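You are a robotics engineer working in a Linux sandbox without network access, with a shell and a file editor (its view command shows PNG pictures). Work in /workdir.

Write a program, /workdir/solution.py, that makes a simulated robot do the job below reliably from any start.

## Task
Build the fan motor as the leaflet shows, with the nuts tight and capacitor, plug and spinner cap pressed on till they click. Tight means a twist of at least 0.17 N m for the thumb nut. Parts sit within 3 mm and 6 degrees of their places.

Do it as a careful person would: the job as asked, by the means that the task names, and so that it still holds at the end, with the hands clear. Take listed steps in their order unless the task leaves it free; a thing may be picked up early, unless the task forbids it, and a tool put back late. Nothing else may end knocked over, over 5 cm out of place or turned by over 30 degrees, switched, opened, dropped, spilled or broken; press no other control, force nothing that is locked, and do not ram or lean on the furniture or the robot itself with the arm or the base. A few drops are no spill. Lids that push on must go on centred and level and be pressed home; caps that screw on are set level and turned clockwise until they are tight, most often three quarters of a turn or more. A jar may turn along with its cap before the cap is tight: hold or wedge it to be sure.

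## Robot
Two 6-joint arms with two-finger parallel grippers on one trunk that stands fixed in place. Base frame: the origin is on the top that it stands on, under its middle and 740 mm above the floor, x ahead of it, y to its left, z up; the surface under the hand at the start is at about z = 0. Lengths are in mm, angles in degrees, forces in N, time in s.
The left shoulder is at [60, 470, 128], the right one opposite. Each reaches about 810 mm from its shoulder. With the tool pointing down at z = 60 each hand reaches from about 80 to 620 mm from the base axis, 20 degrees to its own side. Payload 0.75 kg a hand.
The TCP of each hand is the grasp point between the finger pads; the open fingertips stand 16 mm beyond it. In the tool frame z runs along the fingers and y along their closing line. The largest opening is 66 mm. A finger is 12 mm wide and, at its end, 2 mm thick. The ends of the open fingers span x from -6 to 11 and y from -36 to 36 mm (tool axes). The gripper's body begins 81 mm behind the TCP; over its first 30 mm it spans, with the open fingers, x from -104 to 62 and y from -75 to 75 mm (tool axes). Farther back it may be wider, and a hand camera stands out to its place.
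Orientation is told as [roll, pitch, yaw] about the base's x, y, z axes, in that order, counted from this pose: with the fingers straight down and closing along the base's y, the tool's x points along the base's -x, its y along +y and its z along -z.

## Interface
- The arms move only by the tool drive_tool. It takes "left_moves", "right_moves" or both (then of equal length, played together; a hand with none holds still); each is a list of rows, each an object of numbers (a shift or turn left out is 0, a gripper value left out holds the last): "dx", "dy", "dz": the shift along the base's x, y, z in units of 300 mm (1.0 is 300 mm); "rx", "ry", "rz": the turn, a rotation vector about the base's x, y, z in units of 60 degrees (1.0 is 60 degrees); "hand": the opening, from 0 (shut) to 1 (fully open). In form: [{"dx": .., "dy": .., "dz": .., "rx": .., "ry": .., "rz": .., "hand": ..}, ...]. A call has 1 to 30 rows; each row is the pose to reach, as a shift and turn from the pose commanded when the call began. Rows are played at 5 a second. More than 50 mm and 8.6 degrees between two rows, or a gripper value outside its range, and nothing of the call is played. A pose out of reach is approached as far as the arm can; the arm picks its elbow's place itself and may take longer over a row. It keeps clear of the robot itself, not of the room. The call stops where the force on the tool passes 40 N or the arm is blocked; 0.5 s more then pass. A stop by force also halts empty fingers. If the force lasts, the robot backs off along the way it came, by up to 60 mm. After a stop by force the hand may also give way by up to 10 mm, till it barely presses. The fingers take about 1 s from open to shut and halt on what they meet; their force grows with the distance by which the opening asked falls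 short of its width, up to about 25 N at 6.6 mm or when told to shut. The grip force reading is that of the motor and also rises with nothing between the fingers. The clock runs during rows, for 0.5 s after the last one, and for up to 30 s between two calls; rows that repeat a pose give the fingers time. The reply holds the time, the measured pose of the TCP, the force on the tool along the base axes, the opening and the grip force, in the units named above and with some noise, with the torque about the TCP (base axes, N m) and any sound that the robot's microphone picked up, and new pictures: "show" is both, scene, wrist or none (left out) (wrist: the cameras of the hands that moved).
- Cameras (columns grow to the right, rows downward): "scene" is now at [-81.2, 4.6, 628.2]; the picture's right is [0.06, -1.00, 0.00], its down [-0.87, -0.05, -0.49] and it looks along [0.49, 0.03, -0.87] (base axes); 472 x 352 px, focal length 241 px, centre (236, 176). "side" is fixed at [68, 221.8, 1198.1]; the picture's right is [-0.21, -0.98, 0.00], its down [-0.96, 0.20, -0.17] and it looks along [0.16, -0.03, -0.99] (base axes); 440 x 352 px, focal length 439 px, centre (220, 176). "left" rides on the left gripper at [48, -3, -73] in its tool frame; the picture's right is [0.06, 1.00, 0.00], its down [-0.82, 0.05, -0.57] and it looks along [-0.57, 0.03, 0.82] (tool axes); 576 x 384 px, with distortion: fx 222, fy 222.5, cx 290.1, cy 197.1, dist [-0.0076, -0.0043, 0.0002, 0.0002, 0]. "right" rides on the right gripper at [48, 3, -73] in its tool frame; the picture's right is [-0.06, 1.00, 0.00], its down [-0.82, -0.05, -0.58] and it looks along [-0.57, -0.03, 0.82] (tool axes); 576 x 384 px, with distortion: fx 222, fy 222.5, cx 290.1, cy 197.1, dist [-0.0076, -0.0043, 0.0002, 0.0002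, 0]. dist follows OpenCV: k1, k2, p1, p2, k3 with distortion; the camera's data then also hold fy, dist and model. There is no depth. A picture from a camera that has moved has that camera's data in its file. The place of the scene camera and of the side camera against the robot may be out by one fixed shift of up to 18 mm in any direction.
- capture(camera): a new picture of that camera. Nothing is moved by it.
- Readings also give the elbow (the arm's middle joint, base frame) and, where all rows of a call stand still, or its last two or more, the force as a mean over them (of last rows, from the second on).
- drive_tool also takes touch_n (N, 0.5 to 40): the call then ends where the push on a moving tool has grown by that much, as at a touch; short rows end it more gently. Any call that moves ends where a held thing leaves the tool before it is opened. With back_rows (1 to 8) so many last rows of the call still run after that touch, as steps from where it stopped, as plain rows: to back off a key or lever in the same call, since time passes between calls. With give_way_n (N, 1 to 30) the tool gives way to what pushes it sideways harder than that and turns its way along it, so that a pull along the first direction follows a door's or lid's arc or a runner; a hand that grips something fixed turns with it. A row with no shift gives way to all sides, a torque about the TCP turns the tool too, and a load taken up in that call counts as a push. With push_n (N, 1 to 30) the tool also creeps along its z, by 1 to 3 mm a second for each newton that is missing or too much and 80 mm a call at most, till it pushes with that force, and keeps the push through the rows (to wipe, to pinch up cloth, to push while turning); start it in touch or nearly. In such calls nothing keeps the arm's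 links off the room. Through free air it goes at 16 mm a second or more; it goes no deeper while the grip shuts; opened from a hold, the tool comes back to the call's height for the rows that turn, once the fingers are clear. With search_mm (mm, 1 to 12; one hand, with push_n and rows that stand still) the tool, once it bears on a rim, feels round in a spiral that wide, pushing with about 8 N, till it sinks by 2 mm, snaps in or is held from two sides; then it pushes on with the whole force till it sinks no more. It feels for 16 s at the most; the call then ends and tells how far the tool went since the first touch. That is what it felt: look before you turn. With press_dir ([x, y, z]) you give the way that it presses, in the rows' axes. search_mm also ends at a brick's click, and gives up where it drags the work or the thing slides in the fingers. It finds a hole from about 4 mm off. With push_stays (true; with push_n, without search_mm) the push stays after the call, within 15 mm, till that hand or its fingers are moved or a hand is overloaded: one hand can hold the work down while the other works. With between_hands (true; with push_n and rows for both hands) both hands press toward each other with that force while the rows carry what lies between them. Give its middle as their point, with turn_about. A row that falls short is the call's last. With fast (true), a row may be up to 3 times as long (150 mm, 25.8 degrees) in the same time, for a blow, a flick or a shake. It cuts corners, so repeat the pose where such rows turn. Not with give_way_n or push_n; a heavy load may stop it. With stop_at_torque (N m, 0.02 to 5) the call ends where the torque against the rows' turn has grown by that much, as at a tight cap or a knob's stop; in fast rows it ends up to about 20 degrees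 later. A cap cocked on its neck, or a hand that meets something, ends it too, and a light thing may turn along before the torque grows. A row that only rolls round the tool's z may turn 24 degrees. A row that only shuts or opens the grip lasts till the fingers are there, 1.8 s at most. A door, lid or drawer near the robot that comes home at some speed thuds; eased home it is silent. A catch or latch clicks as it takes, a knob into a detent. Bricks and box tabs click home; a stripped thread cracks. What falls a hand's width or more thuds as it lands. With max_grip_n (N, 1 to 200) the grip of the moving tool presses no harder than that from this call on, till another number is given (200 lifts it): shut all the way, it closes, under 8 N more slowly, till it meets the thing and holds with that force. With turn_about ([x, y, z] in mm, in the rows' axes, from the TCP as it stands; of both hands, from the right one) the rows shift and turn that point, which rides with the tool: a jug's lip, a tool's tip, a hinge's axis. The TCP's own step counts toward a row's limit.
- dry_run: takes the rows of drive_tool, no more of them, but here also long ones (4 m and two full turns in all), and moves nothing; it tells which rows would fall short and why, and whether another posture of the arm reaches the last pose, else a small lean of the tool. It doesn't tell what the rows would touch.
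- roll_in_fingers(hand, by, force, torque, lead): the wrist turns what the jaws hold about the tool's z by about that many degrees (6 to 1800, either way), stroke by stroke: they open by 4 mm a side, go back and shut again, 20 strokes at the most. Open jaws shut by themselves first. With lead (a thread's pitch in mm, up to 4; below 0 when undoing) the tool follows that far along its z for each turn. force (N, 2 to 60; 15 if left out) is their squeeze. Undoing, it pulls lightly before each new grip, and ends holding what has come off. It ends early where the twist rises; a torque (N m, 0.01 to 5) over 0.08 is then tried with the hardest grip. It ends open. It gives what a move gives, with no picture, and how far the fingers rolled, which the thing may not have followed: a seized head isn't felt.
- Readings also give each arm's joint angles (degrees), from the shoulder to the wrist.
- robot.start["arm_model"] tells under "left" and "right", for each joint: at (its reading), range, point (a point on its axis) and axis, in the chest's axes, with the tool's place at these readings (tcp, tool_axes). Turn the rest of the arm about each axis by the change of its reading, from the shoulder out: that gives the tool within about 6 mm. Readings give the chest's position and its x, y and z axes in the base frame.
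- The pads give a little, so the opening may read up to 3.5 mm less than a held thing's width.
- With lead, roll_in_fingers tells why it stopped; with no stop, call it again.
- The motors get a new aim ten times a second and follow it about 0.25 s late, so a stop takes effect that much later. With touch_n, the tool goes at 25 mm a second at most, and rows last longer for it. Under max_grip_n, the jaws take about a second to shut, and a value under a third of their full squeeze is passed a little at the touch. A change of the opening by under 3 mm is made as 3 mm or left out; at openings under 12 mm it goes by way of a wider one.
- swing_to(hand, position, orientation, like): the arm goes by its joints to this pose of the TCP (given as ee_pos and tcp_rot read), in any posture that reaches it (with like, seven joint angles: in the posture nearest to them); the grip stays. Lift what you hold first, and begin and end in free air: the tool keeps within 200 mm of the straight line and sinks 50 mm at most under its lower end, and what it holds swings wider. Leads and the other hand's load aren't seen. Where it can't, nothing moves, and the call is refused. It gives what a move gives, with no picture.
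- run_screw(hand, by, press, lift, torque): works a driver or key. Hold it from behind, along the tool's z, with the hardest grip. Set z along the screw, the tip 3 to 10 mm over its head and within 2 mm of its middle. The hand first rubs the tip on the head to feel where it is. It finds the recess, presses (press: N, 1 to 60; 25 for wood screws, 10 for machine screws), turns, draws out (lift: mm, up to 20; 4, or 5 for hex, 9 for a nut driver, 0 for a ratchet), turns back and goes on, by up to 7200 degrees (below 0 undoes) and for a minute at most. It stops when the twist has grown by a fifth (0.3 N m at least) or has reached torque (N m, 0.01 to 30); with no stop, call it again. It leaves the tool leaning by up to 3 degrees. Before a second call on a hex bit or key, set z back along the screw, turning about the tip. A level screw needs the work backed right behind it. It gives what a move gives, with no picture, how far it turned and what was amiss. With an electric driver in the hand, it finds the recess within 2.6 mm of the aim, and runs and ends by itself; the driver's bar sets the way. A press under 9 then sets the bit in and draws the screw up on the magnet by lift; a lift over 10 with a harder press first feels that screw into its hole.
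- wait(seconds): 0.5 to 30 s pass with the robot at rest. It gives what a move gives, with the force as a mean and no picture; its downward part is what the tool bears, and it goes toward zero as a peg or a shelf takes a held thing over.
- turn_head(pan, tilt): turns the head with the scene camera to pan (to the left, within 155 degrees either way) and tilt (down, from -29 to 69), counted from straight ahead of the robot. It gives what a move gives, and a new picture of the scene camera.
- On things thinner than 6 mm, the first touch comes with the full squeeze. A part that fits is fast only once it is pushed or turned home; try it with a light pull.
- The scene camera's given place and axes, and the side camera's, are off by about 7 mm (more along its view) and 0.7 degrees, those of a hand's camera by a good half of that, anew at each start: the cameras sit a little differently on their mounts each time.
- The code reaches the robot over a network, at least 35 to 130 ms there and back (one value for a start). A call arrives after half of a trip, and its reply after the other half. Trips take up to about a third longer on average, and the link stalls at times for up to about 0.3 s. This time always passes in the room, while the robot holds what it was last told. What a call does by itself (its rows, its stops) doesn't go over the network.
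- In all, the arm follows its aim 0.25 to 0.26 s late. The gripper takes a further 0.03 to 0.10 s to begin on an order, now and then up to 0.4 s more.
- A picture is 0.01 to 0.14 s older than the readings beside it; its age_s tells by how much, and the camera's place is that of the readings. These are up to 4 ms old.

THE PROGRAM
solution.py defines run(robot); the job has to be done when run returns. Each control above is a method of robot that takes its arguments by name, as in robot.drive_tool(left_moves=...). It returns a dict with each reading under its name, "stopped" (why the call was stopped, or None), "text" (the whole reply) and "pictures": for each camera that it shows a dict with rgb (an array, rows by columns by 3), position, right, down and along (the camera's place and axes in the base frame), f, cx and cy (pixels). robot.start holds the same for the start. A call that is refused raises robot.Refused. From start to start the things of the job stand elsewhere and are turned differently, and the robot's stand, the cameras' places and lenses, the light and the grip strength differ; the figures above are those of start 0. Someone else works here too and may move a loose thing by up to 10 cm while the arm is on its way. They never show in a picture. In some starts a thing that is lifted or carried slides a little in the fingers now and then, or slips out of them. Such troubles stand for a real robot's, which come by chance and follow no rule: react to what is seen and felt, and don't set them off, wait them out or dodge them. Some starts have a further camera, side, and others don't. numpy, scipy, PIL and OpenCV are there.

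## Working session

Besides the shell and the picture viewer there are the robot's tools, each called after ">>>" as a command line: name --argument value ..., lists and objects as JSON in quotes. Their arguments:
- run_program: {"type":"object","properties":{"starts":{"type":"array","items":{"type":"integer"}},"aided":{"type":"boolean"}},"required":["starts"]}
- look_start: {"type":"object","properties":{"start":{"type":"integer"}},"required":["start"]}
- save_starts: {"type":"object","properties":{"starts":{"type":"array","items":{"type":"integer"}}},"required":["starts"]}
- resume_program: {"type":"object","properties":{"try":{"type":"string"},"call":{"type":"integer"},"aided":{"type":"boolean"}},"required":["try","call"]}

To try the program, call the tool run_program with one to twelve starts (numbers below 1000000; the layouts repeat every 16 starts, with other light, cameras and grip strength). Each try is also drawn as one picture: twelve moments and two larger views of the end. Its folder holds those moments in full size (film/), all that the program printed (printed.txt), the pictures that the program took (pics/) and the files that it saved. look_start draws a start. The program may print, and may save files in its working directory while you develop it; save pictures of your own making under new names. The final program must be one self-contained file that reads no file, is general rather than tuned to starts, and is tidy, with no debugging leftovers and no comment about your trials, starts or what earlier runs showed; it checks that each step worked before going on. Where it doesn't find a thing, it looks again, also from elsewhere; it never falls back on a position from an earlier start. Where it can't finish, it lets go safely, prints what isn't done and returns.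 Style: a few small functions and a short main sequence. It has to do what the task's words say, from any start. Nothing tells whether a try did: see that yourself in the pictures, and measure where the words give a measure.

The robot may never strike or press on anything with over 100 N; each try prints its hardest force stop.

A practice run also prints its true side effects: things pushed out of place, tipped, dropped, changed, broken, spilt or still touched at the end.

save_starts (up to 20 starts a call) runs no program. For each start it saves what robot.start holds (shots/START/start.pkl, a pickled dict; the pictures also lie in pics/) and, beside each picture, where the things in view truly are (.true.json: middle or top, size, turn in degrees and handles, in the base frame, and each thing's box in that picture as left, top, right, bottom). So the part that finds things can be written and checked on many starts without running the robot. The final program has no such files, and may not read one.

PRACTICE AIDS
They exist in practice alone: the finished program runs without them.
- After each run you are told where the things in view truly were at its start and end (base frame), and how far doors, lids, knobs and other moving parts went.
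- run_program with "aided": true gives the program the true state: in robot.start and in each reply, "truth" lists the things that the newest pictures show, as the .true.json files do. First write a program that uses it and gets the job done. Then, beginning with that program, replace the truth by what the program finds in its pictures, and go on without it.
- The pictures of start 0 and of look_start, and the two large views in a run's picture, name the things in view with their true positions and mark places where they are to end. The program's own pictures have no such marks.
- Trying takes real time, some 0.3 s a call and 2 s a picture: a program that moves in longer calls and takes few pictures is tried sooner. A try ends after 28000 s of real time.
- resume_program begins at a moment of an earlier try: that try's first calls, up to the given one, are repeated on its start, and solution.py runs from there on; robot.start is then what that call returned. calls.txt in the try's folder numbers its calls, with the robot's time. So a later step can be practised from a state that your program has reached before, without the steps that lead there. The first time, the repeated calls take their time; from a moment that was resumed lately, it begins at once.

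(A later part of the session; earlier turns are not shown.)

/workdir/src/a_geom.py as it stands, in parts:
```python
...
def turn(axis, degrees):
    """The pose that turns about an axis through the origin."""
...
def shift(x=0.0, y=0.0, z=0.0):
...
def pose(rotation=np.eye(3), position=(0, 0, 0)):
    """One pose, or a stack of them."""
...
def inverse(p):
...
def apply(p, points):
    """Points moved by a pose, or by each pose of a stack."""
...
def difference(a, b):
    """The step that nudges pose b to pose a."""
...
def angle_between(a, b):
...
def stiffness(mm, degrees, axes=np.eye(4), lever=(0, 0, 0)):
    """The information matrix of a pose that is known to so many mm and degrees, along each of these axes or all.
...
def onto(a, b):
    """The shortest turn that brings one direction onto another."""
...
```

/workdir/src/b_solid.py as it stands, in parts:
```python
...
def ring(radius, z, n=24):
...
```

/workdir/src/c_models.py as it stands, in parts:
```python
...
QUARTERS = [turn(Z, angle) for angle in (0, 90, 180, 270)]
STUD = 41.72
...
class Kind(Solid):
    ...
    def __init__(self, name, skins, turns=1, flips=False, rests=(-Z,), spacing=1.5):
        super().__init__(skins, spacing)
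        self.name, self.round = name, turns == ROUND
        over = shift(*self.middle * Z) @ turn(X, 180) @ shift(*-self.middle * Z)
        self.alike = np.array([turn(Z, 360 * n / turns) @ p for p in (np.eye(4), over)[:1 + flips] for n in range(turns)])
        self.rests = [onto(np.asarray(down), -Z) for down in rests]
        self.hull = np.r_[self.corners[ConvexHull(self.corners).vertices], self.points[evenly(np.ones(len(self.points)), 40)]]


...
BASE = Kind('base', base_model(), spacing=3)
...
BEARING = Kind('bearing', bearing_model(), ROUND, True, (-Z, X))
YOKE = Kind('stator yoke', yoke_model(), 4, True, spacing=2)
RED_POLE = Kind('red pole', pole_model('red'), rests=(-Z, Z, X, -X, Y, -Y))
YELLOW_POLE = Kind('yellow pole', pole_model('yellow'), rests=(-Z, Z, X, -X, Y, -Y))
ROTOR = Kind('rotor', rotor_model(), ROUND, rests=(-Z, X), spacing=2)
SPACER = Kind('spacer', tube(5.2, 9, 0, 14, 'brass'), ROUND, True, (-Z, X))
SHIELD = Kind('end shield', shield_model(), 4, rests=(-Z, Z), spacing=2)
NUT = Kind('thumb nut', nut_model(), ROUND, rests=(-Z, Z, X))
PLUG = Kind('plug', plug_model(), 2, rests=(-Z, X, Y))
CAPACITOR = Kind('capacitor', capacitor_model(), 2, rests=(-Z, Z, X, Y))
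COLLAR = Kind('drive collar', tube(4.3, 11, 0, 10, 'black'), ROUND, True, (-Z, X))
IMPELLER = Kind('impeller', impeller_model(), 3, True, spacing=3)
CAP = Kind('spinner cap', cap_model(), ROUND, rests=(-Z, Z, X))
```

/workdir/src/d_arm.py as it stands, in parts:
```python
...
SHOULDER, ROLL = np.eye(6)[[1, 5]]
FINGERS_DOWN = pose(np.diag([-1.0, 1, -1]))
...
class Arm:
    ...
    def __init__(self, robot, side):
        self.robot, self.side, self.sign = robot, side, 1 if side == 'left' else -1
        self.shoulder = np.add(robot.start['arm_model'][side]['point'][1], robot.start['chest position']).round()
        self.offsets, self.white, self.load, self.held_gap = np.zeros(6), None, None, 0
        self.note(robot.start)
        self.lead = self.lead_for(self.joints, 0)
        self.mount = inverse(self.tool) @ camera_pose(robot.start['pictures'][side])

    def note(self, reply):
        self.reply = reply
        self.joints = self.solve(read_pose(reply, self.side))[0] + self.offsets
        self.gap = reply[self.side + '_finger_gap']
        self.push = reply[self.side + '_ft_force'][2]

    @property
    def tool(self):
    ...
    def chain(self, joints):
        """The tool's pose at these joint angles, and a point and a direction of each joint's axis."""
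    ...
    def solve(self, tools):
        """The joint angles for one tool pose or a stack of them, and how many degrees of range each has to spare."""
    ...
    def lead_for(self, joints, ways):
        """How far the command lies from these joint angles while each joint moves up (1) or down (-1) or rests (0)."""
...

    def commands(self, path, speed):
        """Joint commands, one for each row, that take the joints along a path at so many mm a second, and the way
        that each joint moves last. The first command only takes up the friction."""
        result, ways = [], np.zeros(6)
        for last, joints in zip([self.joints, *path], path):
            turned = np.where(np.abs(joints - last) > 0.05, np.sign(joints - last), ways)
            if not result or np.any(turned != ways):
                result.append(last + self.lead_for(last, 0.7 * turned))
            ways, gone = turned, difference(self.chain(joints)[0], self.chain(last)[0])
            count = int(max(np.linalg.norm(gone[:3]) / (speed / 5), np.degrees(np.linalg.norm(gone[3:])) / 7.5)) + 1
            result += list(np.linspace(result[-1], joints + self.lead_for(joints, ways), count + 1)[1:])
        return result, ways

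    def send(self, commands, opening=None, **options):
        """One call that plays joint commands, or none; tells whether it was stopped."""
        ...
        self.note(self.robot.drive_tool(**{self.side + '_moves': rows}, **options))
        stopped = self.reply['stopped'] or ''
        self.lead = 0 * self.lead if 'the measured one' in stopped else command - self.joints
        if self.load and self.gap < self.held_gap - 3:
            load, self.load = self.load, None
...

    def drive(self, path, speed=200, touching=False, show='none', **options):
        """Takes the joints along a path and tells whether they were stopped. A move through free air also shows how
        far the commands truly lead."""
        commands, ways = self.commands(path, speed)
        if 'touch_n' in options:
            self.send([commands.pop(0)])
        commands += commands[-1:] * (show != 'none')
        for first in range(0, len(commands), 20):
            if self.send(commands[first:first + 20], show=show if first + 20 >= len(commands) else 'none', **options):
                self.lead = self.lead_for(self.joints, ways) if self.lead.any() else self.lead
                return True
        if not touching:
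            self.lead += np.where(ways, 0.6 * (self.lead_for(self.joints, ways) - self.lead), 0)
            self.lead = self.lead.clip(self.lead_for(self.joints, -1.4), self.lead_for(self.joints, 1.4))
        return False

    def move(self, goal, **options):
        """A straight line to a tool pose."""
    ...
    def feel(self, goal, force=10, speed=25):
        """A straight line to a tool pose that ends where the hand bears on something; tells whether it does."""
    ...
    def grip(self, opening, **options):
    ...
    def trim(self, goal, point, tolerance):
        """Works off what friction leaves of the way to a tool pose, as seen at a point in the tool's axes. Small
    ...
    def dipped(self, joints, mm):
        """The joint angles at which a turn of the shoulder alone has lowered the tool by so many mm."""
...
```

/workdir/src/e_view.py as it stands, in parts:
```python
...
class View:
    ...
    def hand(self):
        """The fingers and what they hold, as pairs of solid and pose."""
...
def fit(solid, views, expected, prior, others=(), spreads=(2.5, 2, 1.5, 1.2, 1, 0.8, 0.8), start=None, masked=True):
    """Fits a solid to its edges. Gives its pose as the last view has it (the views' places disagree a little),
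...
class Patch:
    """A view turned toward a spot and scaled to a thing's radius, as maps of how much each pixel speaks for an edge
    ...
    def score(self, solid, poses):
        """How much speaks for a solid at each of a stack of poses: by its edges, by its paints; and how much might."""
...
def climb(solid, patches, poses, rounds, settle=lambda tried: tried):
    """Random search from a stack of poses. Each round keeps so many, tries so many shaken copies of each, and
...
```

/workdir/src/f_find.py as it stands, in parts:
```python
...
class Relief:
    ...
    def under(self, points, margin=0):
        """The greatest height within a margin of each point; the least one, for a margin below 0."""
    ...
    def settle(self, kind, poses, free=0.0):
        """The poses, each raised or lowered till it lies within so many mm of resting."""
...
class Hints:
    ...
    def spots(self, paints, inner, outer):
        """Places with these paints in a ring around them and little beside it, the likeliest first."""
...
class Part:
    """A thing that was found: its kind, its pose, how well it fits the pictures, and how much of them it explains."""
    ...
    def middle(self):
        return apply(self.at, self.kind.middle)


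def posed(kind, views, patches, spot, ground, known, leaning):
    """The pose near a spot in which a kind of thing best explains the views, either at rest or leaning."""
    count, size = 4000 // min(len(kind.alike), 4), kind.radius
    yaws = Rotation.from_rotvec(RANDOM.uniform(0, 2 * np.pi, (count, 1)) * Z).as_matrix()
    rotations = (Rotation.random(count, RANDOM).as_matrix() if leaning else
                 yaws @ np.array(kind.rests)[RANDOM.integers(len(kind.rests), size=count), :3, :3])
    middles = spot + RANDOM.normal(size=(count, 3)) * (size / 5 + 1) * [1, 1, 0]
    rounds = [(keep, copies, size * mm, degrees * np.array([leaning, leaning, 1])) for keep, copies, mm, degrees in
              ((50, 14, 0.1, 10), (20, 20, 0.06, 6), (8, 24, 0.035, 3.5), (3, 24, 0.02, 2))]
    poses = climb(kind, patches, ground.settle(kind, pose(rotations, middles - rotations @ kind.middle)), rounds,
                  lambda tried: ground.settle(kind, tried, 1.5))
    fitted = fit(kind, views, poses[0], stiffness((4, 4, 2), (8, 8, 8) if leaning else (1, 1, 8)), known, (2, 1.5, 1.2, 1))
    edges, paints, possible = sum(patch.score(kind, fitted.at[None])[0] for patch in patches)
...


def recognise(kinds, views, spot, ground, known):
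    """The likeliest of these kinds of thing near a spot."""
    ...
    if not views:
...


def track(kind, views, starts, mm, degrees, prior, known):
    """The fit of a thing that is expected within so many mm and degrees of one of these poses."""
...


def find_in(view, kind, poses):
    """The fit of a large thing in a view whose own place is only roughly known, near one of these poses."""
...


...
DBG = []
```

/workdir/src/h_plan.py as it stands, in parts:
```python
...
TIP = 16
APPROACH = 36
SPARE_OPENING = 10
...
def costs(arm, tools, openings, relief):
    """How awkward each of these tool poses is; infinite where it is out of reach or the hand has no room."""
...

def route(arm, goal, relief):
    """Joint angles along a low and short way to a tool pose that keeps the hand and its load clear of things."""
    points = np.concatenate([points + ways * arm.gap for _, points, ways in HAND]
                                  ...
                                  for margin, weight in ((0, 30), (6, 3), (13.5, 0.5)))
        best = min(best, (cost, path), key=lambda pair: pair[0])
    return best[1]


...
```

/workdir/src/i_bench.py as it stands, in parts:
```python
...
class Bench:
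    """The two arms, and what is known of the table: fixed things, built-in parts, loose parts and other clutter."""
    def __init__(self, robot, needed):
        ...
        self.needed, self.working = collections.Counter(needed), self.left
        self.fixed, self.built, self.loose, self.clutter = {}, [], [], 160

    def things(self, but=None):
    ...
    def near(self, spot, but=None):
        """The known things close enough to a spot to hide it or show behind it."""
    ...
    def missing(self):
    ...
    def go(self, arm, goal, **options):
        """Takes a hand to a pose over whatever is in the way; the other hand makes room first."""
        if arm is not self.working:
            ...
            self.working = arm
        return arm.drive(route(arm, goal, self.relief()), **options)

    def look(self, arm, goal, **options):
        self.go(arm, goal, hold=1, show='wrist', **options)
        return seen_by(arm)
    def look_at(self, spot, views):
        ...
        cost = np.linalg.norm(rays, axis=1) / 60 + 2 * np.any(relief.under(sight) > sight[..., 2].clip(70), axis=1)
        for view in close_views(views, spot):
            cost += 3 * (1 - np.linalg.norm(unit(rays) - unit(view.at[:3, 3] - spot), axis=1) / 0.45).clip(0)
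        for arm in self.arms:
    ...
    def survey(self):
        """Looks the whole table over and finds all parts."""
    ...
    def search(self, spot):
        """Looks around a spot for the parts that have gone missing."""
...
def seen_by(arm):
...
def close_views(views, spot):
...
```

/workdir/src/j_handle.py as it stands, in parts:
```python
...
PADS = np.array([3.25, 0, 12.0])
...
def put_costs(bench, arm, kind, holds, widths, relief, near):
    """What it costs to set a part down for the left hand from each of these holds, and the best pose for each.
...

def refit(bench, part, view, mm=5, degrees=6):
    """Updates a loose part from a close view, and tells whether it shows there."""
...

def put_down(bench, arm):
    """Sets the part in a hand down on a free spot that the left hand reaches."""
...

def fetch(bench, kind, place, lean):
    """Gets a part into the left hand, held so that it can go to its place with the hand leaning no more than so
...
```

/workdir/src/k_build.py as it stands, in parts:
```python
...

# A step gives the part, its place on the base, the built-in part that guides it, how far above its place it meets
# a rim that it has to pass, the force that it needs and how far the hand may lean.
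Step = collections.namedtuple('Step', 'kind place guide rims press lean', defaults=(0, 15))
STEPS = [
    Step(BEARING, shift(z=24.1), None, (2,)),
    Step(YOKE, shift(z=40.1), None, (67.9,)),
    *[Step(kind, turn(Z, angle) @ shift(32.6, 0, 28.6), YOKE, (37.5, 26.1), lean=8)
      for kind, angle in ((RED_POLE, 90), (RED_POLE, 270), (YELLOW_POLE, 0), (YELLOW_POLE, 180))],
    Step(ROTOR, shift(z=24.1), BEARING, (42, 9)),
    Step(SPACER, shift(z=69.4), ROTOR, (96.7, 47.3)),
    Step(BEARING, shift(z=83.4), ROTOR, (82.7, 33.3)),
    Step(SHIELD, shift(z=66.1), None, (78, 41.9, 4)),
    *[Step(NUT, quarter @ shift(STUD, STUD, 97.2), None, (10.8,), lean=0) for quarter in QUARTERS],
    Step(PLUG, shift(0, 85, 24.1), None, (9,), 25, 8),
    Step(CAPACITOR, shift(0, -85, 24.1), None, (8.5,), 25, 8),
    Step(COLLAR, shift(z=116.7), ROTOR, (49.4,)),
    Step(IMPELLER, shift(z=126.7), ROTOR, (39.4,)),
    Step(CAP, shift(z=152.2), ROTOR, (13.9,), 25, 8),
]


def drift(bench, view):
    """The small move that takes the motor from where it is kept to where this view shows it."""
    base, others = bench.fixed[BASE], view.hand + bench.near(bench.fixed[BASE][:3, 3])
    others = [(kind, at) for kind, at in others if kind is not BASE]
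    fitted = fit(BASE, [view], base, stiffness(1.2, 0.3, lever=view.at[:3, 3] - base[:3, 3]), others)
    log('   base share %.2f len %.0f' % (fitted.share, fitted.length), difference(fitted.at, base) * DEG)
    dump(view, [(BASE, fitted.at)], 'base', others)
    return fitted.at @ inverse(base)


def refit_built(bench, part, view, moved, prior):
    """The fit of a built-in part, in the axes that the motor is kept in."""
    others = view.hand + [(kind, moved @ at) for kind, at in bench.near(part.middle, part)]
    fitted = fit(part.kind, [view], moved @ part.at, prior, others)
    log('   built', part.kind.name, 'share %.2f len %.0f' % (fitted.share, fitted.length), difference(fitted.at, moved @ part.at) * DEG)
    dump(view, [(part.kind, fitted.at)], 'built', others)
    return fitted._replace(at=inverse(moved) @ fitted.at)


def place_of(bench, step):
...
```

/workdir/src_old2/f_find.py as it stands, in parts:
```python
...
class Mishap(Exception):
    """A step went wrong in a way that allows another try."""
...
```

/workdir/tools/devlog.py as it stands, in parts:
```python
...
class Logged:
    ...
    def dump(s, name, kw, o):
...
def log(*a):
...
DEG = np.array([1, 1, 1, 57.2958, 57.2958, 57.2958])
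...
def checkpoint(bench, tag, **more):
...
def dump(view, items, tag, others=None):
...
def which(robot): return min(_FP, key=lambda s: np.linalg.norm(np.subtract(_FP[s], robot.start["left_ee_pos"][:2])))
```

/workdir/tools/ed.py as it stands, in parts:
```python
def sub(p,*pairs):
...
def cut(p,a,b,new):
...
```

```bash
cd /workdir; python3 - <<'EOF'
import sys; sys.path.insert(0,'tools')
from ed import *
sub('src/d_arm.py',("""        stopped = self.reply['stopped'] or ''
        self.lead = 0 * self.lead if 'the measured one' in stopped else command - self.joints
""","""        self.lead, stopped = command - self.joints, self.reply['stopped']
        if stopped:
            self.lead = self.within_friction(1) * ('the measured one' not in stopped)
"""),("""                self.lead = self.lead_for(self.joints, ways) if self.lead.any() else self.lead
""",""),("""            self.lead = self.lead.clip(self.lead_for(self.joints, -1.4), self.lead_for(self.joints, 1.4))
""","""            self.lead = self.within_friction(1.4)
"""),("""    def commands(self, path, speed):
        \"\"\"Joint commands, one for each row, that take the joints along a path at so many mm a second, and the way
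        that each joint moves last. The first command only takes up the friction.\"\"\"""","""    def within_friction(self, factor):
        return self.lead.clip(self.lead_for(self.joints, -factor), self.lead_for(self.joints, factor))

    def commands(self, path, speed, pace):
        \"\"\"Joint commands that take the joints along a path at up to so many mm a second and degrees a row, and the
        way that each joint moves last. The first command only takes up the friction.\"\"\""""),("np.linalg.norm(gone[3:])) / 7.5))","np.linalg.norm(gone[3:])) / pace))"),
("""        commands, ways = self.commands(path, speed)
""","""        pace, chunk = (23, 7) if options.get('fast') else (7.5, 22)
        commands, ways = self.commands(path, speed, pace)
"""),("""range(0, len(commands), 20):
            if self.send(commands[first:first + 20], show=show if first + 20 >= len(commands) else 'none', **options):""","""range(0, len(commands), chunk):
            if self.send(commands[first:first + chunk], show=show if first + chunk >= len(commands) else 'none', **options):"""),
("""        self.push = reply[self.side + '_ft_force'][2]
""","""        self.push = reply[self.side + '_ft_force'][2]
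        self.clicked |= 'click' in reply['text']
"""),("self.load, self.held_gap = np.zeros(6), None, None, 0","self.load, self.held_gap, self.clicked = np.zeros(6), None, None, 0, False"))

sub('src/c_models.py',("""        self.rests = [onto(np.asarray(down), -Z) for down in rests]
""","""        self.downs, self.rests = np.array(rests), [onto(down, -Z) for down in rests]
"""))
sub('src/f_find.py',("""        return apply(self.at, self.kind.middle)

""","""        return apply(self.at, self.kind.middle)

    @property
    def leans(self):
        return np.min((self.at @ self.kind.alike)[:, 2, :3] @ self.kind.downs.T) > -np.cos(np.radians(3))


def rated(kind, fitted, patches, leaning=False):
    edges, paints, possible = sum(patch.score(kind, fitted.at[None])[0] for patch in patches)
    DBG.append((kind.name, leaning, fitted.share, edges / (possible + 100), paints / (possible + 100), possible))
    quality = fitted.share + (edges + paints) / (possible + 100) - 0.04 * leaning
    return Part(kind, fitted.at, quality, (edges + paints) * fitted.share * (0.9 if leaning else 1))

"""))
cut('src/f_find.py',"    fitted = fit(kind, views, poses[0], stiffness((4, 4, 2)","def recognise",'''    best, prior = (poses[0], stiffness((4, 4, 1), 8)) if leaning else (ground.settle(kind, poses[0]), stiffness((4, 4, 0.3), (0.5, 0.5, 8)))
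    return rated(kind, fit(kind, views, best, prior, known, (2, 1.5, 1.2, 1), poses[0]), patches, leaning)


''')
cut('src/f_find.py',"def track(","def find_in",'''def track(kind, view, expected, prior, known, mm=5, degrees=6):
    """A thing that is expected within so many mm and degrees of a pose, as a view shows it."""
    patch = Patch(view, apply(expected, kind.middle), kind.radius + mm, known)
    rounds = [(1, 300, mm, degrees), (1, 160, mm / 2, degrees / 2), (1, 90, mm / 4, degrees / 4)]
    starts = expected, climb(kind, [patch], expected[None], rounds)[0]
    return max((rated(kind, fit(kind, [view], expected, prior, known, start=start), [patch]) for start in starts),
               key=lambda part: part.quality)


''')

sub('src/h_plan.py',('''def route(arm, goal, relief):
    """Joint angles along a low and short way to a tool pose that keeps the hand and its load clear of things."""''','''def roomy(arm, tool, openings, relief):
    """The widest of these openings that isn't awkward at a tool pose."""
    openings = np.minimum(openings, 66)
    return openings[np.argmin(costs(arm, np.array([tool] * len(openings)), openings, relief) - openings / 60)]


def route(arm, goal, relief, floor):
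    """Joint angles along a short way to a tool pose that keeps the hand and its load clear of things, and that
    crosses the table no lower than the floor."""'''),("""        best = min(best, (cost, path), key=lambda pair: pair[0])
""","""        if np.linalg.norm((ends[0] - goal)[:2, 3]) > 40:
            cost += max(floor - spots[len(up):len(up) + count, :, 2].min(), 0) / 25
        best = min(best, (cost, path), key=lambda pair: pair[0])
"""))

sub('src/i_bench.py',("""        self.fixed, self.built, self.loose, self.clutter = {}, [], [], 160
""","""        self.fixed, self.built, self.loose, self.clutter, self.bumps = {}, [], [], 160, 0
"""),('''        """Takes a hand to a pose over whatever is in the way; the other hand makes room first."""''','''        """Takes a hand to a pose over whatever is in the way, or may have been put there; the other hand makes room."""'''),
("""        return arm.drive(route(arm, goal, self.relief()), **options)
""","""        tallest = max(kind.corners[:, 2].max() for kind in [RED_POLE, *self.missing(), *[part.kind for part in self.loose]])
        if arm.drive(route(arm, goal, self.relief(), tallest + 25 + 50 * self.bumps), **options):
            self.bumps += 1
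            arm.move(shift(z=30) @ arm.tool)
            raise Mishap('the hand met something on its way')
"""),("self.go(arm, goal, hold=1, show='wrist', **options)","self.go(arm, goal, show='wrist', **options)"),
("""        for view in close_views(views, spot):
""","""        cost += 3 * (relief.under(tools[..., :3, 3], 75) > tools[..., 2, 3] - 2 * TIP).ravel()
        for view in close_views(views, spot):
"""))

cut('src/j_handle.py',"def refit(","def fetch",'''def refit(bench, part, view):
    """Updates a loose part from a close view; a part that doesn't show there is lost."""
    mm, degrees = (1, 3) if part.leans else (0.3, 0.5)
    prior = stiffness((3, 3, mm), (degrees, degrees, 6), lever=part.middle - part.at[:3, 3])
    seen = track(part.kind, view, part.at, prior, bench.near(part.middle, part))
    log('   refit', part.kind.name, 'q %.2f' % seen.quality, np.array(DBG[-2:])[:, 2].astype(float), difference(seen.at, part.at) * DEG)
    dump(view, [(part.kind, seen.at)], 'refit')
    if seen.quality < 0.42:
        bench.loose.remove(part)
        raise Mishap(f'the {part.kind.name} is no longer where it was', part.middle)
    part.at = seen.at


def check_hold(arm, view):
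    """Measures how the part lies in the fingers, where it may have swung or slid."""
    load = arm.load
    expected = view.tool @ load.at
    prior = stiffness((1.5, 0.4, 1), (3, 5, 1.5), view.tool, apply(view.tool, PADS) - expected[:3, 3])
    starts = [view.tool @ shift(*PADS + slide * Z) @ turn(Y, swing) @ shift(*-PADS) @ load.at
              for slide, swing in ((0, 0), (0, -8), (0, 8), (3, 0))]
    fits = [fit(load.kind, [view], expected, prior, view.hand[:2], start=at, masked=False) for at in starts]
    fitted = fits[np.argmax([fitted.share + 0.02 * (fitted is fits[0]) for fitted in fits])]
    log('   hold', load.kind.name, 'gap %.1f len %.0f' % (arm.gap, fitted.length), np.array([f.share for f in fits]), difference(inverse(view.tool) @ fitted.at, load.at) * DEG)
    dump(view, [(load.kind, fitted.at)], 'hold')
    load.at = inverse(view.tool) @ fitted.at


def pick(bench, arm, part, hold, width):
    """Takes a loose part, with the tool at a pose given in the part's axes, and lifts it."""
    opening = roomy(arm, part.at @ hold, width + np.array([SPARE_OPENING, 15, 22]), bench.relief(but=part))
    for _ in range(3):
        before = part.middle
        refit(bench, part, bench.look(arm, part.at @ hold @ shift(z=-APPROACH), opening=opening))
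        if np.linalg.norm(part.middle - before) < 4:
            break
    goal = part.at @ hold
    if not arm.feel(goal):
        arm.trim(goal, PADS, 0.8)
    log('   at grip', difference(inverse(goal) @ arm.tool, np.eye(4)) * DEG, 'push', arm.push)
    if np.linalg.norm((arm.tool - goal)[:3, 3]) < 4:
        arm.grip(0)
    log('   gripped gap %.1f (width %.1f) force %.1f' % (arm.gap, width, arm.reply[arm.side + '_finger_force']))
    if not -5 < arm.gap - width < 2:
        let_go(arm, opening)
        bench.loose.remove(part)
        raise Mishap(f'the fingers missed the {part.kind.name}', part.middle)
    bench.loose.remove(part)
    at = inverse(arm.tool) @ part.at
    arm.load, arm.held_gap, arm.fetched_from = Part(part.kind, shift(y=-apply(at @ hold, PADS)[1]) @ at), arm.gap, part.at
    arm.move(shift(z=35) @ arm.tool, speed=60, show='wrist')
    check_hold(arm, seen_by(arm))


def let_go(arm, opening):
    """Opens the hand and draws it back; gives the view from there."""
    arm.load = None
    arm.grip(opening)
    arm.move(arm.tool @ shift(z=-APPROACH), speed=70, show='wrist')
    return seen_by(arm)


def over(arm, place, height):
    """The tool's pose that has the part in the hand so far above a place."""
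    return shift(*height * place[:3, 2] * np.sign(place[2, 2])) @ place @ inverse(arm.load.at)


def put_down(bench, arm):
    """Sets the part in a hand down on a free spot that the left hand reaches, or else where it came from."""
    load, width, relief = arm.load, arm.gap + 2, bench.relief()
    cost, places = put_costs(bench, arm, load.kind, inverse(load.at)[None], width, relief, arm.tool[:3, 3] * [1, 1, 0])
    place = places[0] if np.isfinite(cost[0]) else arm.fetched_from
    log('  put', load.kind.name, 'cost', cost, 'at', place[:3, 3], 'axis', place[:3, 2])
    check_hold(arm, bench.look(arm, shift(z=18) @ place @ inverse(load.at)))
    goal = place @ inverse(load.at)
    arm.move(shift(z=5) @ goal, speed=50)
    arm.feel(shift(z=-5) @ goal, 6, 12)
    log('   down', difference(arm.tool @ load.at, place) * DEG, 'push', arm.push)
    part = Part(load.kind, shift(*(arm.tool @ load.at - place)[:2, 3]) @ place)
    bench.loose.append(part)
    refit(bench, part, let_go(arm, roomy(arm, goal, width + np.array([SPARE_OPENING, 15, 22]), relief)))


''')
cut('src/j_handle.py',"def over(","def put_down","")

cut('src/k_build.py',"# A step gives",None,'''# A step gives the part, its place on the base, the built-in part that guides it, how far above its place it meets
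# the rims that it has to pass, and how far the hand may lean.
Step = collections.namedtuple('Step', 'kind place guide rims lean', defaults=(15,))
STEPS = [
    Step(BEARING, shift(z=24.1), None, (2,)),
    Step(YOKE, shift(z=40.1), None, (67.9,)),
    *[Step(kind, turn(Z, angle) @ shift(32.6, 0, 28.6), YOKE, (37.5, 26.1), 8)
      for kind, angle in ((RED_POLE, 90), (RED_POLE, 270), (YELLOW_POLE, 0), (YELLOW_POLE, 180))],
    Step(ROTOR, shift(z=24.1), BEARING, (42, 9)),
    Step(SPACER, shift(z=69.1), ROTOR, (97, 47.6)),
    Step(BEARING, shift(z=83.1), ROTOR, (83, 33.6)),
    Step(SHIELD, shift(z=66.1), None, (41.9, 4)),
    *[Step(NUT, quarter @ shift(STUD, STUD, 97.2), None, (10.8,), 0) for quarter in QUARTERS],
    Step(PLUG, shift(0, 85, 24.1), None, (9,), 8),
    Step(CAPACITOR, shift(0, -85, 24.1), None, (8.5,), 8),
    Step(COLLAR, shift(z=116.7), ROTOR, (49.4,)),
    Step(IMPELLER, shift(z=126.7), ROTOR, (39.4,)),
    Step(CAP, shift(z=152.2), ROTOR, (13.9,), 8),
]
AROUND = [np.eye(4)] + [shift(*point) for point in np.r_[ring(0.8, 0, 4)[[0, 2, 1, 3]], ring(1.6, 0, 6)]]


def drift(bench, view):
    """The small move that takes the motor from where it is kept to where this view shows it."""
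    base = bench.fixed[BASE]
    others = [(kind, at) for kind, at in view.hand + bench.near(base[:3, 3]) if kind is not BASE]
    fitted = fit(BASE, [view], base, stiffness(1.2, 0.3, lever=view.at[:3, 3] - base[:3, 3]), others)
    log('   base share %.2f len %.0f' % (fitted.share, fitted.length), difference(fitted.at, base) * DEG)
    dump(view, [(BASE, fitted.at)], 'base', others)
    return fitted.at @ inverse(base)


def beside(bench, part, view, moved):
    """What may hide a built-in part in a view that shows the motor moved by so much."""
    return view.hand + [(kind, moved @ at) for kind, at in bench.near(part.middle, part)]


def place_of(bench, step):
    """Where a step's part belongs, going by how its guide sits."""
    guide = next((part for part in bench.built if part.kind is step.guide), None)
    if not guide:
        return bench.fixed[BASE] @ step.place
    nominal = bench.fixed[BASE] @ next(other.place for other in STEPS if other.kind is step.guide)
    leaning = onto(Z, guide.at[:3, 2]) if step.guide is ROTOR else np.eye(4)
    foot = np.r_[guide.at[:2, 3], nominal[2, 3]]
    return shift(*foot) @ leaning @ shift(*-nominal[:3, 3]) @ bench.fixed[BASE] @ step.place


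def over(arm, place, height):
    """The tool's pose that has the part in the hand so far above a place."""
    return place @ shift(z=height) @ inverse(arm.load.at)


def height_over(arm, place):
    return (inverse(place) @ arm.tool @ arm.load.at)[2, 3]


def aim(bench, step):
    """Brings the part in the left hand over its place, and gives that place as the hand's camera has it."""
    arm, place, height = bench.left, place_of(bench, step), max(step.rims[0], 78 * (step.kind is SHIELD)) + 12
    for _ in range(3):
        goal = over(arm, place, height)
        view = bench.look(arm, goal)
        check_hold(arm, view)
        moved = drift(bench, view)
        for guide in [part for part in bench.built if part.kind is step.guide is not BEARING]:
            prior = stiffness(0.3, (1.5, 1.5, 0.5) if guide.kind is ROTOR else 0.4)
            seen = fit(guide.kind, [view], moved @ guide.at, prior, beside(bench, guide, view, moved))
            log('   guide', guide.kind.name, 'share %.2f len %.0f' % (seen.share, seen.length), difference(seen.at, moved @ guide.at) * DEG)
            dump(view, [(guide.kind, seen.at)], 'guide', beside(bench, guide, view, moved))
            guide.at = inverse(moved) @ seen.at
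        place = moved @ place_of(bench, step)
        if np.linalg.norm((over(arm, place, height) - goal)[:3, 3]) < 2:
            break
    return place


def pass_rim(arm, place, rim):
    """Lowers the part in the hand past a rim, trying spots around the aim. Gives the place that let it in."""
    for number, around in enumerate(AROUND):
        ready = arm.chain(arm.dipped(arm.solve(over(arm, place @ around, rim))[0], -2.5))[0]
        if not number and arm.feel(ready) and height_over(arm, place) > rim + 4:
            break
        arm.trim(ready, arm.load.at[:3, 3], 0.3)
        log('  over rim', rim, difference(inverse(place) @ arm.tool @ arm.load.at, np.eye(4)) * DEG)
        arm.drive([arm.dipped(arm.joints, height_over(arm, place) - rim + 4)], 10, True, touch_n=8)
        log('  dipped %.1f' % (height_over(arm, place) - rim), difference(inverse(place) @ arm.tool @ arm.load.at, np.eye(4)) * DEG, 'push', arm.push)
        if height_over(arm, place) < rim - 1.7 or rim < 3:
            return place @ around
    return None


def press(arm, place):
    """Pushes the part in the hand home, harder each time, till it clicks."""
    for force in (14, 22, 30, 32):
        if not arm.clicked:
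            arm.move(over(arm, place, -9), speed=8, touching=True, touch_n=force)
            log('  pressed', force, difference(inverse(place) @ arm.tool @ arm.load.at, np.eye(4)) * DEG, 'push', arm.push, arm.clicked, [line for line in arm.reply['text'].split('\\n') if 'sound' in line or 'click' in line])
    return arm.clicked


def free_rolls(bench, joints):
    """The ends of the widest range over which the left hand can roll from these joint angles."""
    arm, rolls = bench.left, np.arange(-165, 166, 15)
    tools = np.array([arm.chain(joints + ROLL * (roll - joints[5]))[0] for roll in rolls])
    free = np.isfinite(costs(arm, tools, 30, bench.relief()))
    best = max((list(group) for _, group in itertools.groupby(range(len(rolls)), free.__getitem__)),
               key=lambda group: free[group].sum())
    return rolls[best[0]], rolls[best[-1]]


def screw_on(bench, place):
    """Turns the nut in the left hand down its stud, stroke by stroke and with a light grip, then tightens it."""
    arm, width = bench.left, bench.left.gap
    centred = arm.solve(place @ shift(z=9.3 + TIP) @ FINGERS_DOWN)[0]
    low, high = free_rolls(bench, centred)
    start = centred + ROLL * (high - centred[5])
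    arm.load, seated = None, False
    log('  rolls', low, high, 'from', arm.joints[5])
    for _ in range(3000 // max(high - low, 60) + 4):
        end = arm.dipped(arm.joints, 1) + ROLL * (min(low, arm.joints[5]) - arm.joints[5])
        if seated:
            arm.grip(0)
            stopped = arm.drive([arm.joints - ROLL * min(high - low, 60)], touching=True, stop_at_torque=0.25)
            log('  tighten', stopped, arm.joints[5], arm.reply['left_wrist_torque'], 'gap', arm.gap, [line for line in arm.reply['text'].split('\\n') if 'sound' in line or 'crack' in line])
            if stopped:
                return True
            seated = False
        else:
            arm.grip(width - 1.5)
            seated = arm.drive([end], touching=True, fast=True, stop_at_torque=0.08)
            log('  stroke', seated, '%.0f' % arm.joints[5], (inverse(place) @ arm.tool)[:3, 3], arm.reply['left_wrist_torque'], 'gap', arm.gap, arm.reply['left_finger_force'], 'push', arm.push)
        arm.grip(width + 10)
        arm.drive([start], fast=True)
        arm.trim(arm.chain(start)[0], 12 * Z, 0.8)
    return False


def insert(bench, step):
    """Takes the part in the left hand to its place and fastens it there."""
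    arm, kind, relief = bench.left, step.kind, bench.relief()
    tools = place_of(bench, step) @ kind.alike @ inverse(arm.load.at)
    spare = arm.solve(shift(z=step.rims[0] + 15) @ tools)[1]
    awkward = costs(arm, tools, arm.gap + 8, relief).clip(0, 50) + (10 - spare).clip(0) / 5 + 20 * tools[:, 2, 2]
    arm.load.at = arm.load.at @ inverse(kind.alike[awkward.argmin()])
    aimed_at = place = aim(bench, step)
    opening, arm.clicked = roomy(arm, over(arm, place, 0), arm.gap + np.array([7, 11, 16]), relief), False
    for rim in step.rims:
        place = pass_rim(arm, place, rim)
        if place is None:
            arm.move(over(arm, aimed_at, step.rims[0] + 15), speed=40)
            raise Mishap(f'the {kind.name} would not go in')
    arm.feel(over(arm, place, -3))
    height = height_over(arm, place)
    log('  seated', difference(inverse(place) @ arm.tool @ arm.load.at, np.eye(4)) * DEG, 'push', arm.push)
    fast = screw_on(bench, aimed_at) if kind is NUT else press(arm, place) if kind in (PLUG, CAPACITOR, CAP) else True
    view = let_go(arm, opening)
    moved, part = drift(bench, view), Part(kind, place_of(bench, step))
    others = beside(bench, part, view, moved)
    tight = track(kind, view, moved @ part.at, stiffness((1, 1, 0.3), 1), others, 1, 1)
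    free = track(kind, view, moved @ part.at, stiffness(3, 5), others)
    dump(view, [(kind, tight.at)], 'built', others)
    nominal = inverse(moved @ bench.fixed[BASE] @ step.place)
    log(' RESULT', kind.name, fast, 'height %.1f' % height, 'tight q %.2f' % tight.quality, difference(nominal @ tight.at, np.eye(4)) * DEG, 'free q %.2f' % free.quality, difference(nominal @ free.at, np.eye(4)) * DEG)
    part.at = inverse(moved) @ tight.at
    bench.built.append(part)
''')
EOF
cat > exp/e9.py <<'EOF'
NEEDED = [s.kind for s in STEPS]
def run(robot):
    r = Logged(robot); bench = Bench(r, NEEDED); t = _time.process_time()
    bench.survey()
    for p in bench.loose: log(p.kind.name, p.middle, 'q %.2f' % p.quality, 'tilt %.0f' % angle_between(p.at[:3, 2], Z))
    checkpoint(bench, 'survey')
    steps(r, bench, ORDER(robot), t)
def steps(r, bench, order, t):
    for n in order:
        step = STEPS[n]; log('STEP', n, step.kind.name, 'cpu %.0f' % (_time.process_time() - t)); spot = None
        for attempt in range(3):
            try:
                if spot is not None:
                    where, spot = spot, None; bench.search(where * [1, 1, 0])
                for arm in bench.arms:
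                    if arm.load: put_down(bench, arm)
                fetch(bench, step.kind, place_of(bench, step), step.lean); insert(bench, step); checkpoint(bench, f's{n}'); break
            except Mishap as e: log('MISHAP', e); spot = e.spot
            except Unfinished as e:
                log('UNFINISHED', e); break
            except Exception:
                log('CRASH', _tb.format_exc()); return
    print('calls', r.n, 'cpu %.0f' % (_time.process_time() - t))
def ORDER(robot): return {0: (0, 1, 6, 7, 9, 10, 14, 18)}[which(robot)]
EOF
time python3 tools/dry.py exp/e9.py 0 2>&1 | tail; grep -v "spot\|trim off" /tmp/dry0/dev.txt | tail -n +20 | cut -c1-170 | head -90
```

```text
calls 648 cpu 459
calls 648 pics 214 t 1482.200000000009
[76 285s] STEP 0 bearing cpu 93
[76 285s]  fitting 0.3813337796186642 0.0 30 0.4
[76 285s]  plan bearing [ 336.2  -166.2    14.72] move right cost 4.6 lean 0 width 30 tool tilt 0 [ inf 4.6  5.14 9.26]
[78 292s]    refit bearing q 1.24 [0.8 0.8] [-0.43  0.69 -0.54  0.16  0.64  0.05]
[88 302s]    at grip [-1.16  1.07  7.78  0.49  0.54 -0.05] push -0.8
[88 302s]    gripped gap 52.0 (width 30.0) force 0.1
[90 305s] MISHAP the fingers missed the bearing
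[95 323s]  fitting 0.3813337796186642 0.0 30 0.4
[95 323s]  plan bearing [ 335.4  -166.44   14.59] move right cost 4.7 lean 0 width 30 tool tilt 1 [5.14 9.26  inf 4.69]
[97 329s]    refit bearing q 1.24 [0.8 0.8] [ 0.23  0.54 -0.49 -0.22  0.28  0.22]
[107 339s]    at grip [-2.05 -2.72  7.98 -0.35  1.05  0.06] push -0.8
[107 339s]    gripped gap 52.0 (width 30.0) force 0.1
[109 341s] MISHAP the fingers missed the bearing
[116 364s]  fitting 0.3813337796186642 0.0 30 0.4
[116 364s]  plan bearing [ 335.43 -165.61   14.34] move right cost 5.0 lean 0 width 30 tool tilt 0 [5.14 9.26  inf 4.99]
[117 369s]    refit bearing q 1.24 [0.8 0.8] [ 0.38  0.03 -0.39 -0.01  0.36 -1.49]
[127 379s]    at grip [ 0.18  1.87  7.5   2.09  0.94 -0.34] push -0.8
[127 379s]    gripped gap 52.0 (width 30.0) force 0.1
[129 381s] MISHAP the fingers missed the bearing
[129 381s] STEP 1 stator yoke cpu 129
[129 381s]  fitting 0.375741485124396 0.0 27.2 0.0
[129 381s]  plan stator yoke [188.91 282.04  12.83] direct left cost 0.2 lean 0 width 27 tool tilt 0 [0.16]
[133 394s]    refit stator yoke q 1.03 [0.74 0.74] [ 0.1  -0.01 -0.2   0.04 -0.01  0.05]
[143 404s]    at grip [-6.32  1.44 -4.82  0.22 -1.08 -1.06] push -0.2
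[143 404s]    gripped gap 49.2 (width 27.2) force 0.0
[145 406s] MISHAP the fingers missed the stator yoke
[159 453s]  fitting 0.3091739434439143 0.0 27.2 0.0
[159 453s]  plan stator yoke [188.97 282.02  12.6 ] direct left cost 0.1 lean 0 width 27 tool tilt 0 [0.09]
[161 459s]    refit stator yoke q 1.02 [0.72 0.72] [ 0.01 -0.1   0.05  0.03  0.06 -0.  ]
[163 461s]    at grip [-0.74 -0.11  0.35  0.13  0.18  0.08] push -0.2
[164 462s]    gripped gap 26.4 (width 27.2) force 0.0
[165 464s]    hold stator yoke gap 26.4 len 1791 [0.71 0.71 0.71 0.71] [ 0.01  0.13 -0.    0.01 -0.02  0.01]
[167 471s]    hold stator yoke gap 26.4 len 1791 [0.67 0.67 0.67 0.67] [ 0.01  0.01 -0.01 -0.02 -0.01 -0.  ]
[167 471s]    base share 0.67 len 1978 [ 0.07 -0.05  0.11 -0.02  0.01  0.01]
[177 480s]   over rim 67.9 [ 1.05 -1.16 79.07 -0.56 -1.24 -0.28]
[179 483s]   dipped -1.7 [ 0.87 -1.92 66.16  0.58 -0.13 -0.53] push -0.2
[181 487s]   seated [-0.11 -0.23 -4.49 -0.2   0.3   0.24] push -0.2
[183 490s]    base share 0.44 len 3443 [ 0.05 -0.07  0.07  0.01  0.01 -0.02]
[183 490s]  RESULT stator yoke True height -4.5 tight q 0.90 [ 0.07 -0.66 -3.39 -1.28  0.15  0.29] free q 1.01 [-0.07 -0.18 -4.43 -0.21  0.22  0.3 ]
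[183 490s] STEP 6 rotor cpu 160
[183 490s]  fitting 0.02777877917770273 0.0 8.0 0.0
[183 490s]  plan rotor [ 488.19 -217.74   70.36] move right cost 5.5 lean 8 width 8 tool tilt 7 [inf 5.5]
[187 504s]    refit rotor q 0.93 [0.66 0.66] [ 1.59  0.06 -0.37  0.15 -0.55  1.53]
[197 514s]    at grip [-3.21 -0.92 10.24 -1.17  2.43  1.46] push -0.8
[197 514s]    gripped gap 30.0 (width 8.0) force 0.1
[199 517s] MISHAP the fingers missed the rotor
[213 566s]  fitting 0.11708239480304762 0.0 8.0 0.0
[213 566s]  plan rotor [ 489.62 -217.48   67.74] move right cost 5.5 lean 0 width 8 tool tilt 0 [ inf 5.47]
[215 572s]    refit rotor q 0.99 [0.67 0.67] [ 0.03 -0.33 -0.13  0.09 -0.16  2.09]
[225 583s]    at grip [ 2.13 -2.6  10.41 -4.48 -3.28 -0.7 ] push -0.8
[225 583s]    gripped gap 30.0 (width 8.0) force 0.1
[227 585s] MISHAP the fingers missed the rotor
[231 597s]  fitting 0.11708239480304762 0.0 8.0 0.0
[231 597s]  plan rotor [ 489.4  -217.98   67.66] move right cost 5.4 lean 0 width 8 tool tilt 0 [ inf 5.36]
[232 602s]    refit rotor q 0.95 [0.68 0.69] [-0.24  0.2  -0.14 -0.04  0.21 -0.23]
[242 613s]    at grip [-1.76 -3.57 10.63 -3.98 -0.22  0.21] push -0.8
[242 613s]    gripped gap 30.0 (width 8.0) force 0.1
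[244 615s] MISHAP the fingers missed the rotor
[244 615s] STEP 7 spacer cpu 197
[244 615s]  fitting 0.12527677328901354 0.0 18 0.4
[244 615s]  plan spacer [254.39  70.86  16.6 ] direct left cost 0.9 lean 0 width 18 tool tilt 0 [0.92]
[248 630s]    refit spacer q 1.21 [0.83 0.81] [-0.32  0.02 -0.11  0.23 -0.33  0.09]
[258 640s]    at grip [-1.07  0.36 10.04 -0.48  0.07  0.28] push -0.2
[258 640s]    gripped gap 40.0 (width 18.0) force 0.0
[260 643s] MISHAP the fingers missed the spacer
[275 701s]  fitting 0.03174719790033981 0.0 18 0.4
[275 701s]  plan spacer [254.45  71.07  16.69] direct left cost 1.2 lean 0 width 18 tool tilt 0 [1.22]
[278 715s]    refit spacer q 1.16 [0.81 0.81] [-0.28 -0.1  -0.2   0.43 -0.6  -0.7 ]
[288 725s]    at grip [-0.22  0.25  9.19 -0.97 -0.24 -0.08] push -0.2
[288 725s]    gripped gap 40.0 (width 18.0) force 0.0
[290 727s] MISHAP the fingers missed the spacer
[305 788s]  fitting 0.02640392257969548 0.0 18 0.4
[305 788s]  plan spacer [254.45  71.06  16.71] direct left cost 1.1 lean 0 width 18 tool tilt 0 [1.07]
[308 799s]    refit spacer q 1.17 [0.81 0.81] [-0.28 -0.1  -0.19  0.43 -0.6  -0.14]
[310 801s]    at grip [ 0.36  0.63  0.16  0.25 -0.   -0.07] push -0.2
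[311 802s]    gripped gap 17.3 (width 18.0) force 0.0
[312 804s]    hold spacer gap 17.3 len 286 [0.87 0.87 0.87 0.87] [-0.19 -0.45  0.74 -0.57 -0.21  0.13]
[313 808s]    hold spacer gap 17.3 len 286 [0.83 0.83 0.83 0.83] [ 0.    0.01  0.03 -0.08  0.08  0.05]
[313 808s]    base share 0.62 len 1949 [-0.09  0.02  0.04 -0.02 -0.02 -0.  ]
[323 817s]   over rim 97 [ 0.68 -2.6  90.14  0.28  0.04 -0.25]
[325 819s]   dipped 7.3 [  0.45  -1.88 104.25  -1.12  -1.15  -0.52] push -0.2
[333 826s]   over rim 97 [ -0.31  -0.59 112.06   0.44  -0.56  -0.43]
[335 829s]   dipped -11.6 [ 2.27 -6.16 85.44  2.91  1.51 -0.79] push -0.2
[345 839s]   over rim 47.6 [ 1.74 -1.51 60.69 -1.57 -1.54  0.15]
[347 842s]   dipped -11.6 [ 2.37 -3.7  36.02  0.92  0.47 -0.06] push -0.2
[349 845s]   seated [  0.56  -0.97 -12.78   0.77   0.89  -0.21] push -0.2
[351 848s]    base share 0.62 len 2343 [-0.07  0.01  0.04 -0.02  0.02  0.01]
[351 848s]  RESULT spacer True height -12.8 tight q 0.62 [-0.57 -2.62 -0.17  1.45 -0.68  0.03] free q 1.28 [  1.16  -0.39 -11.93   0.67   0.72  -0.09]
[351 848s] STEP 9 end shield cpu 252
[351 848s]  fitting 0.11136072490593887 0.0 39.8 0.0
real	7m44.862s
user	7m38.610s
sys	0m1.088s
```

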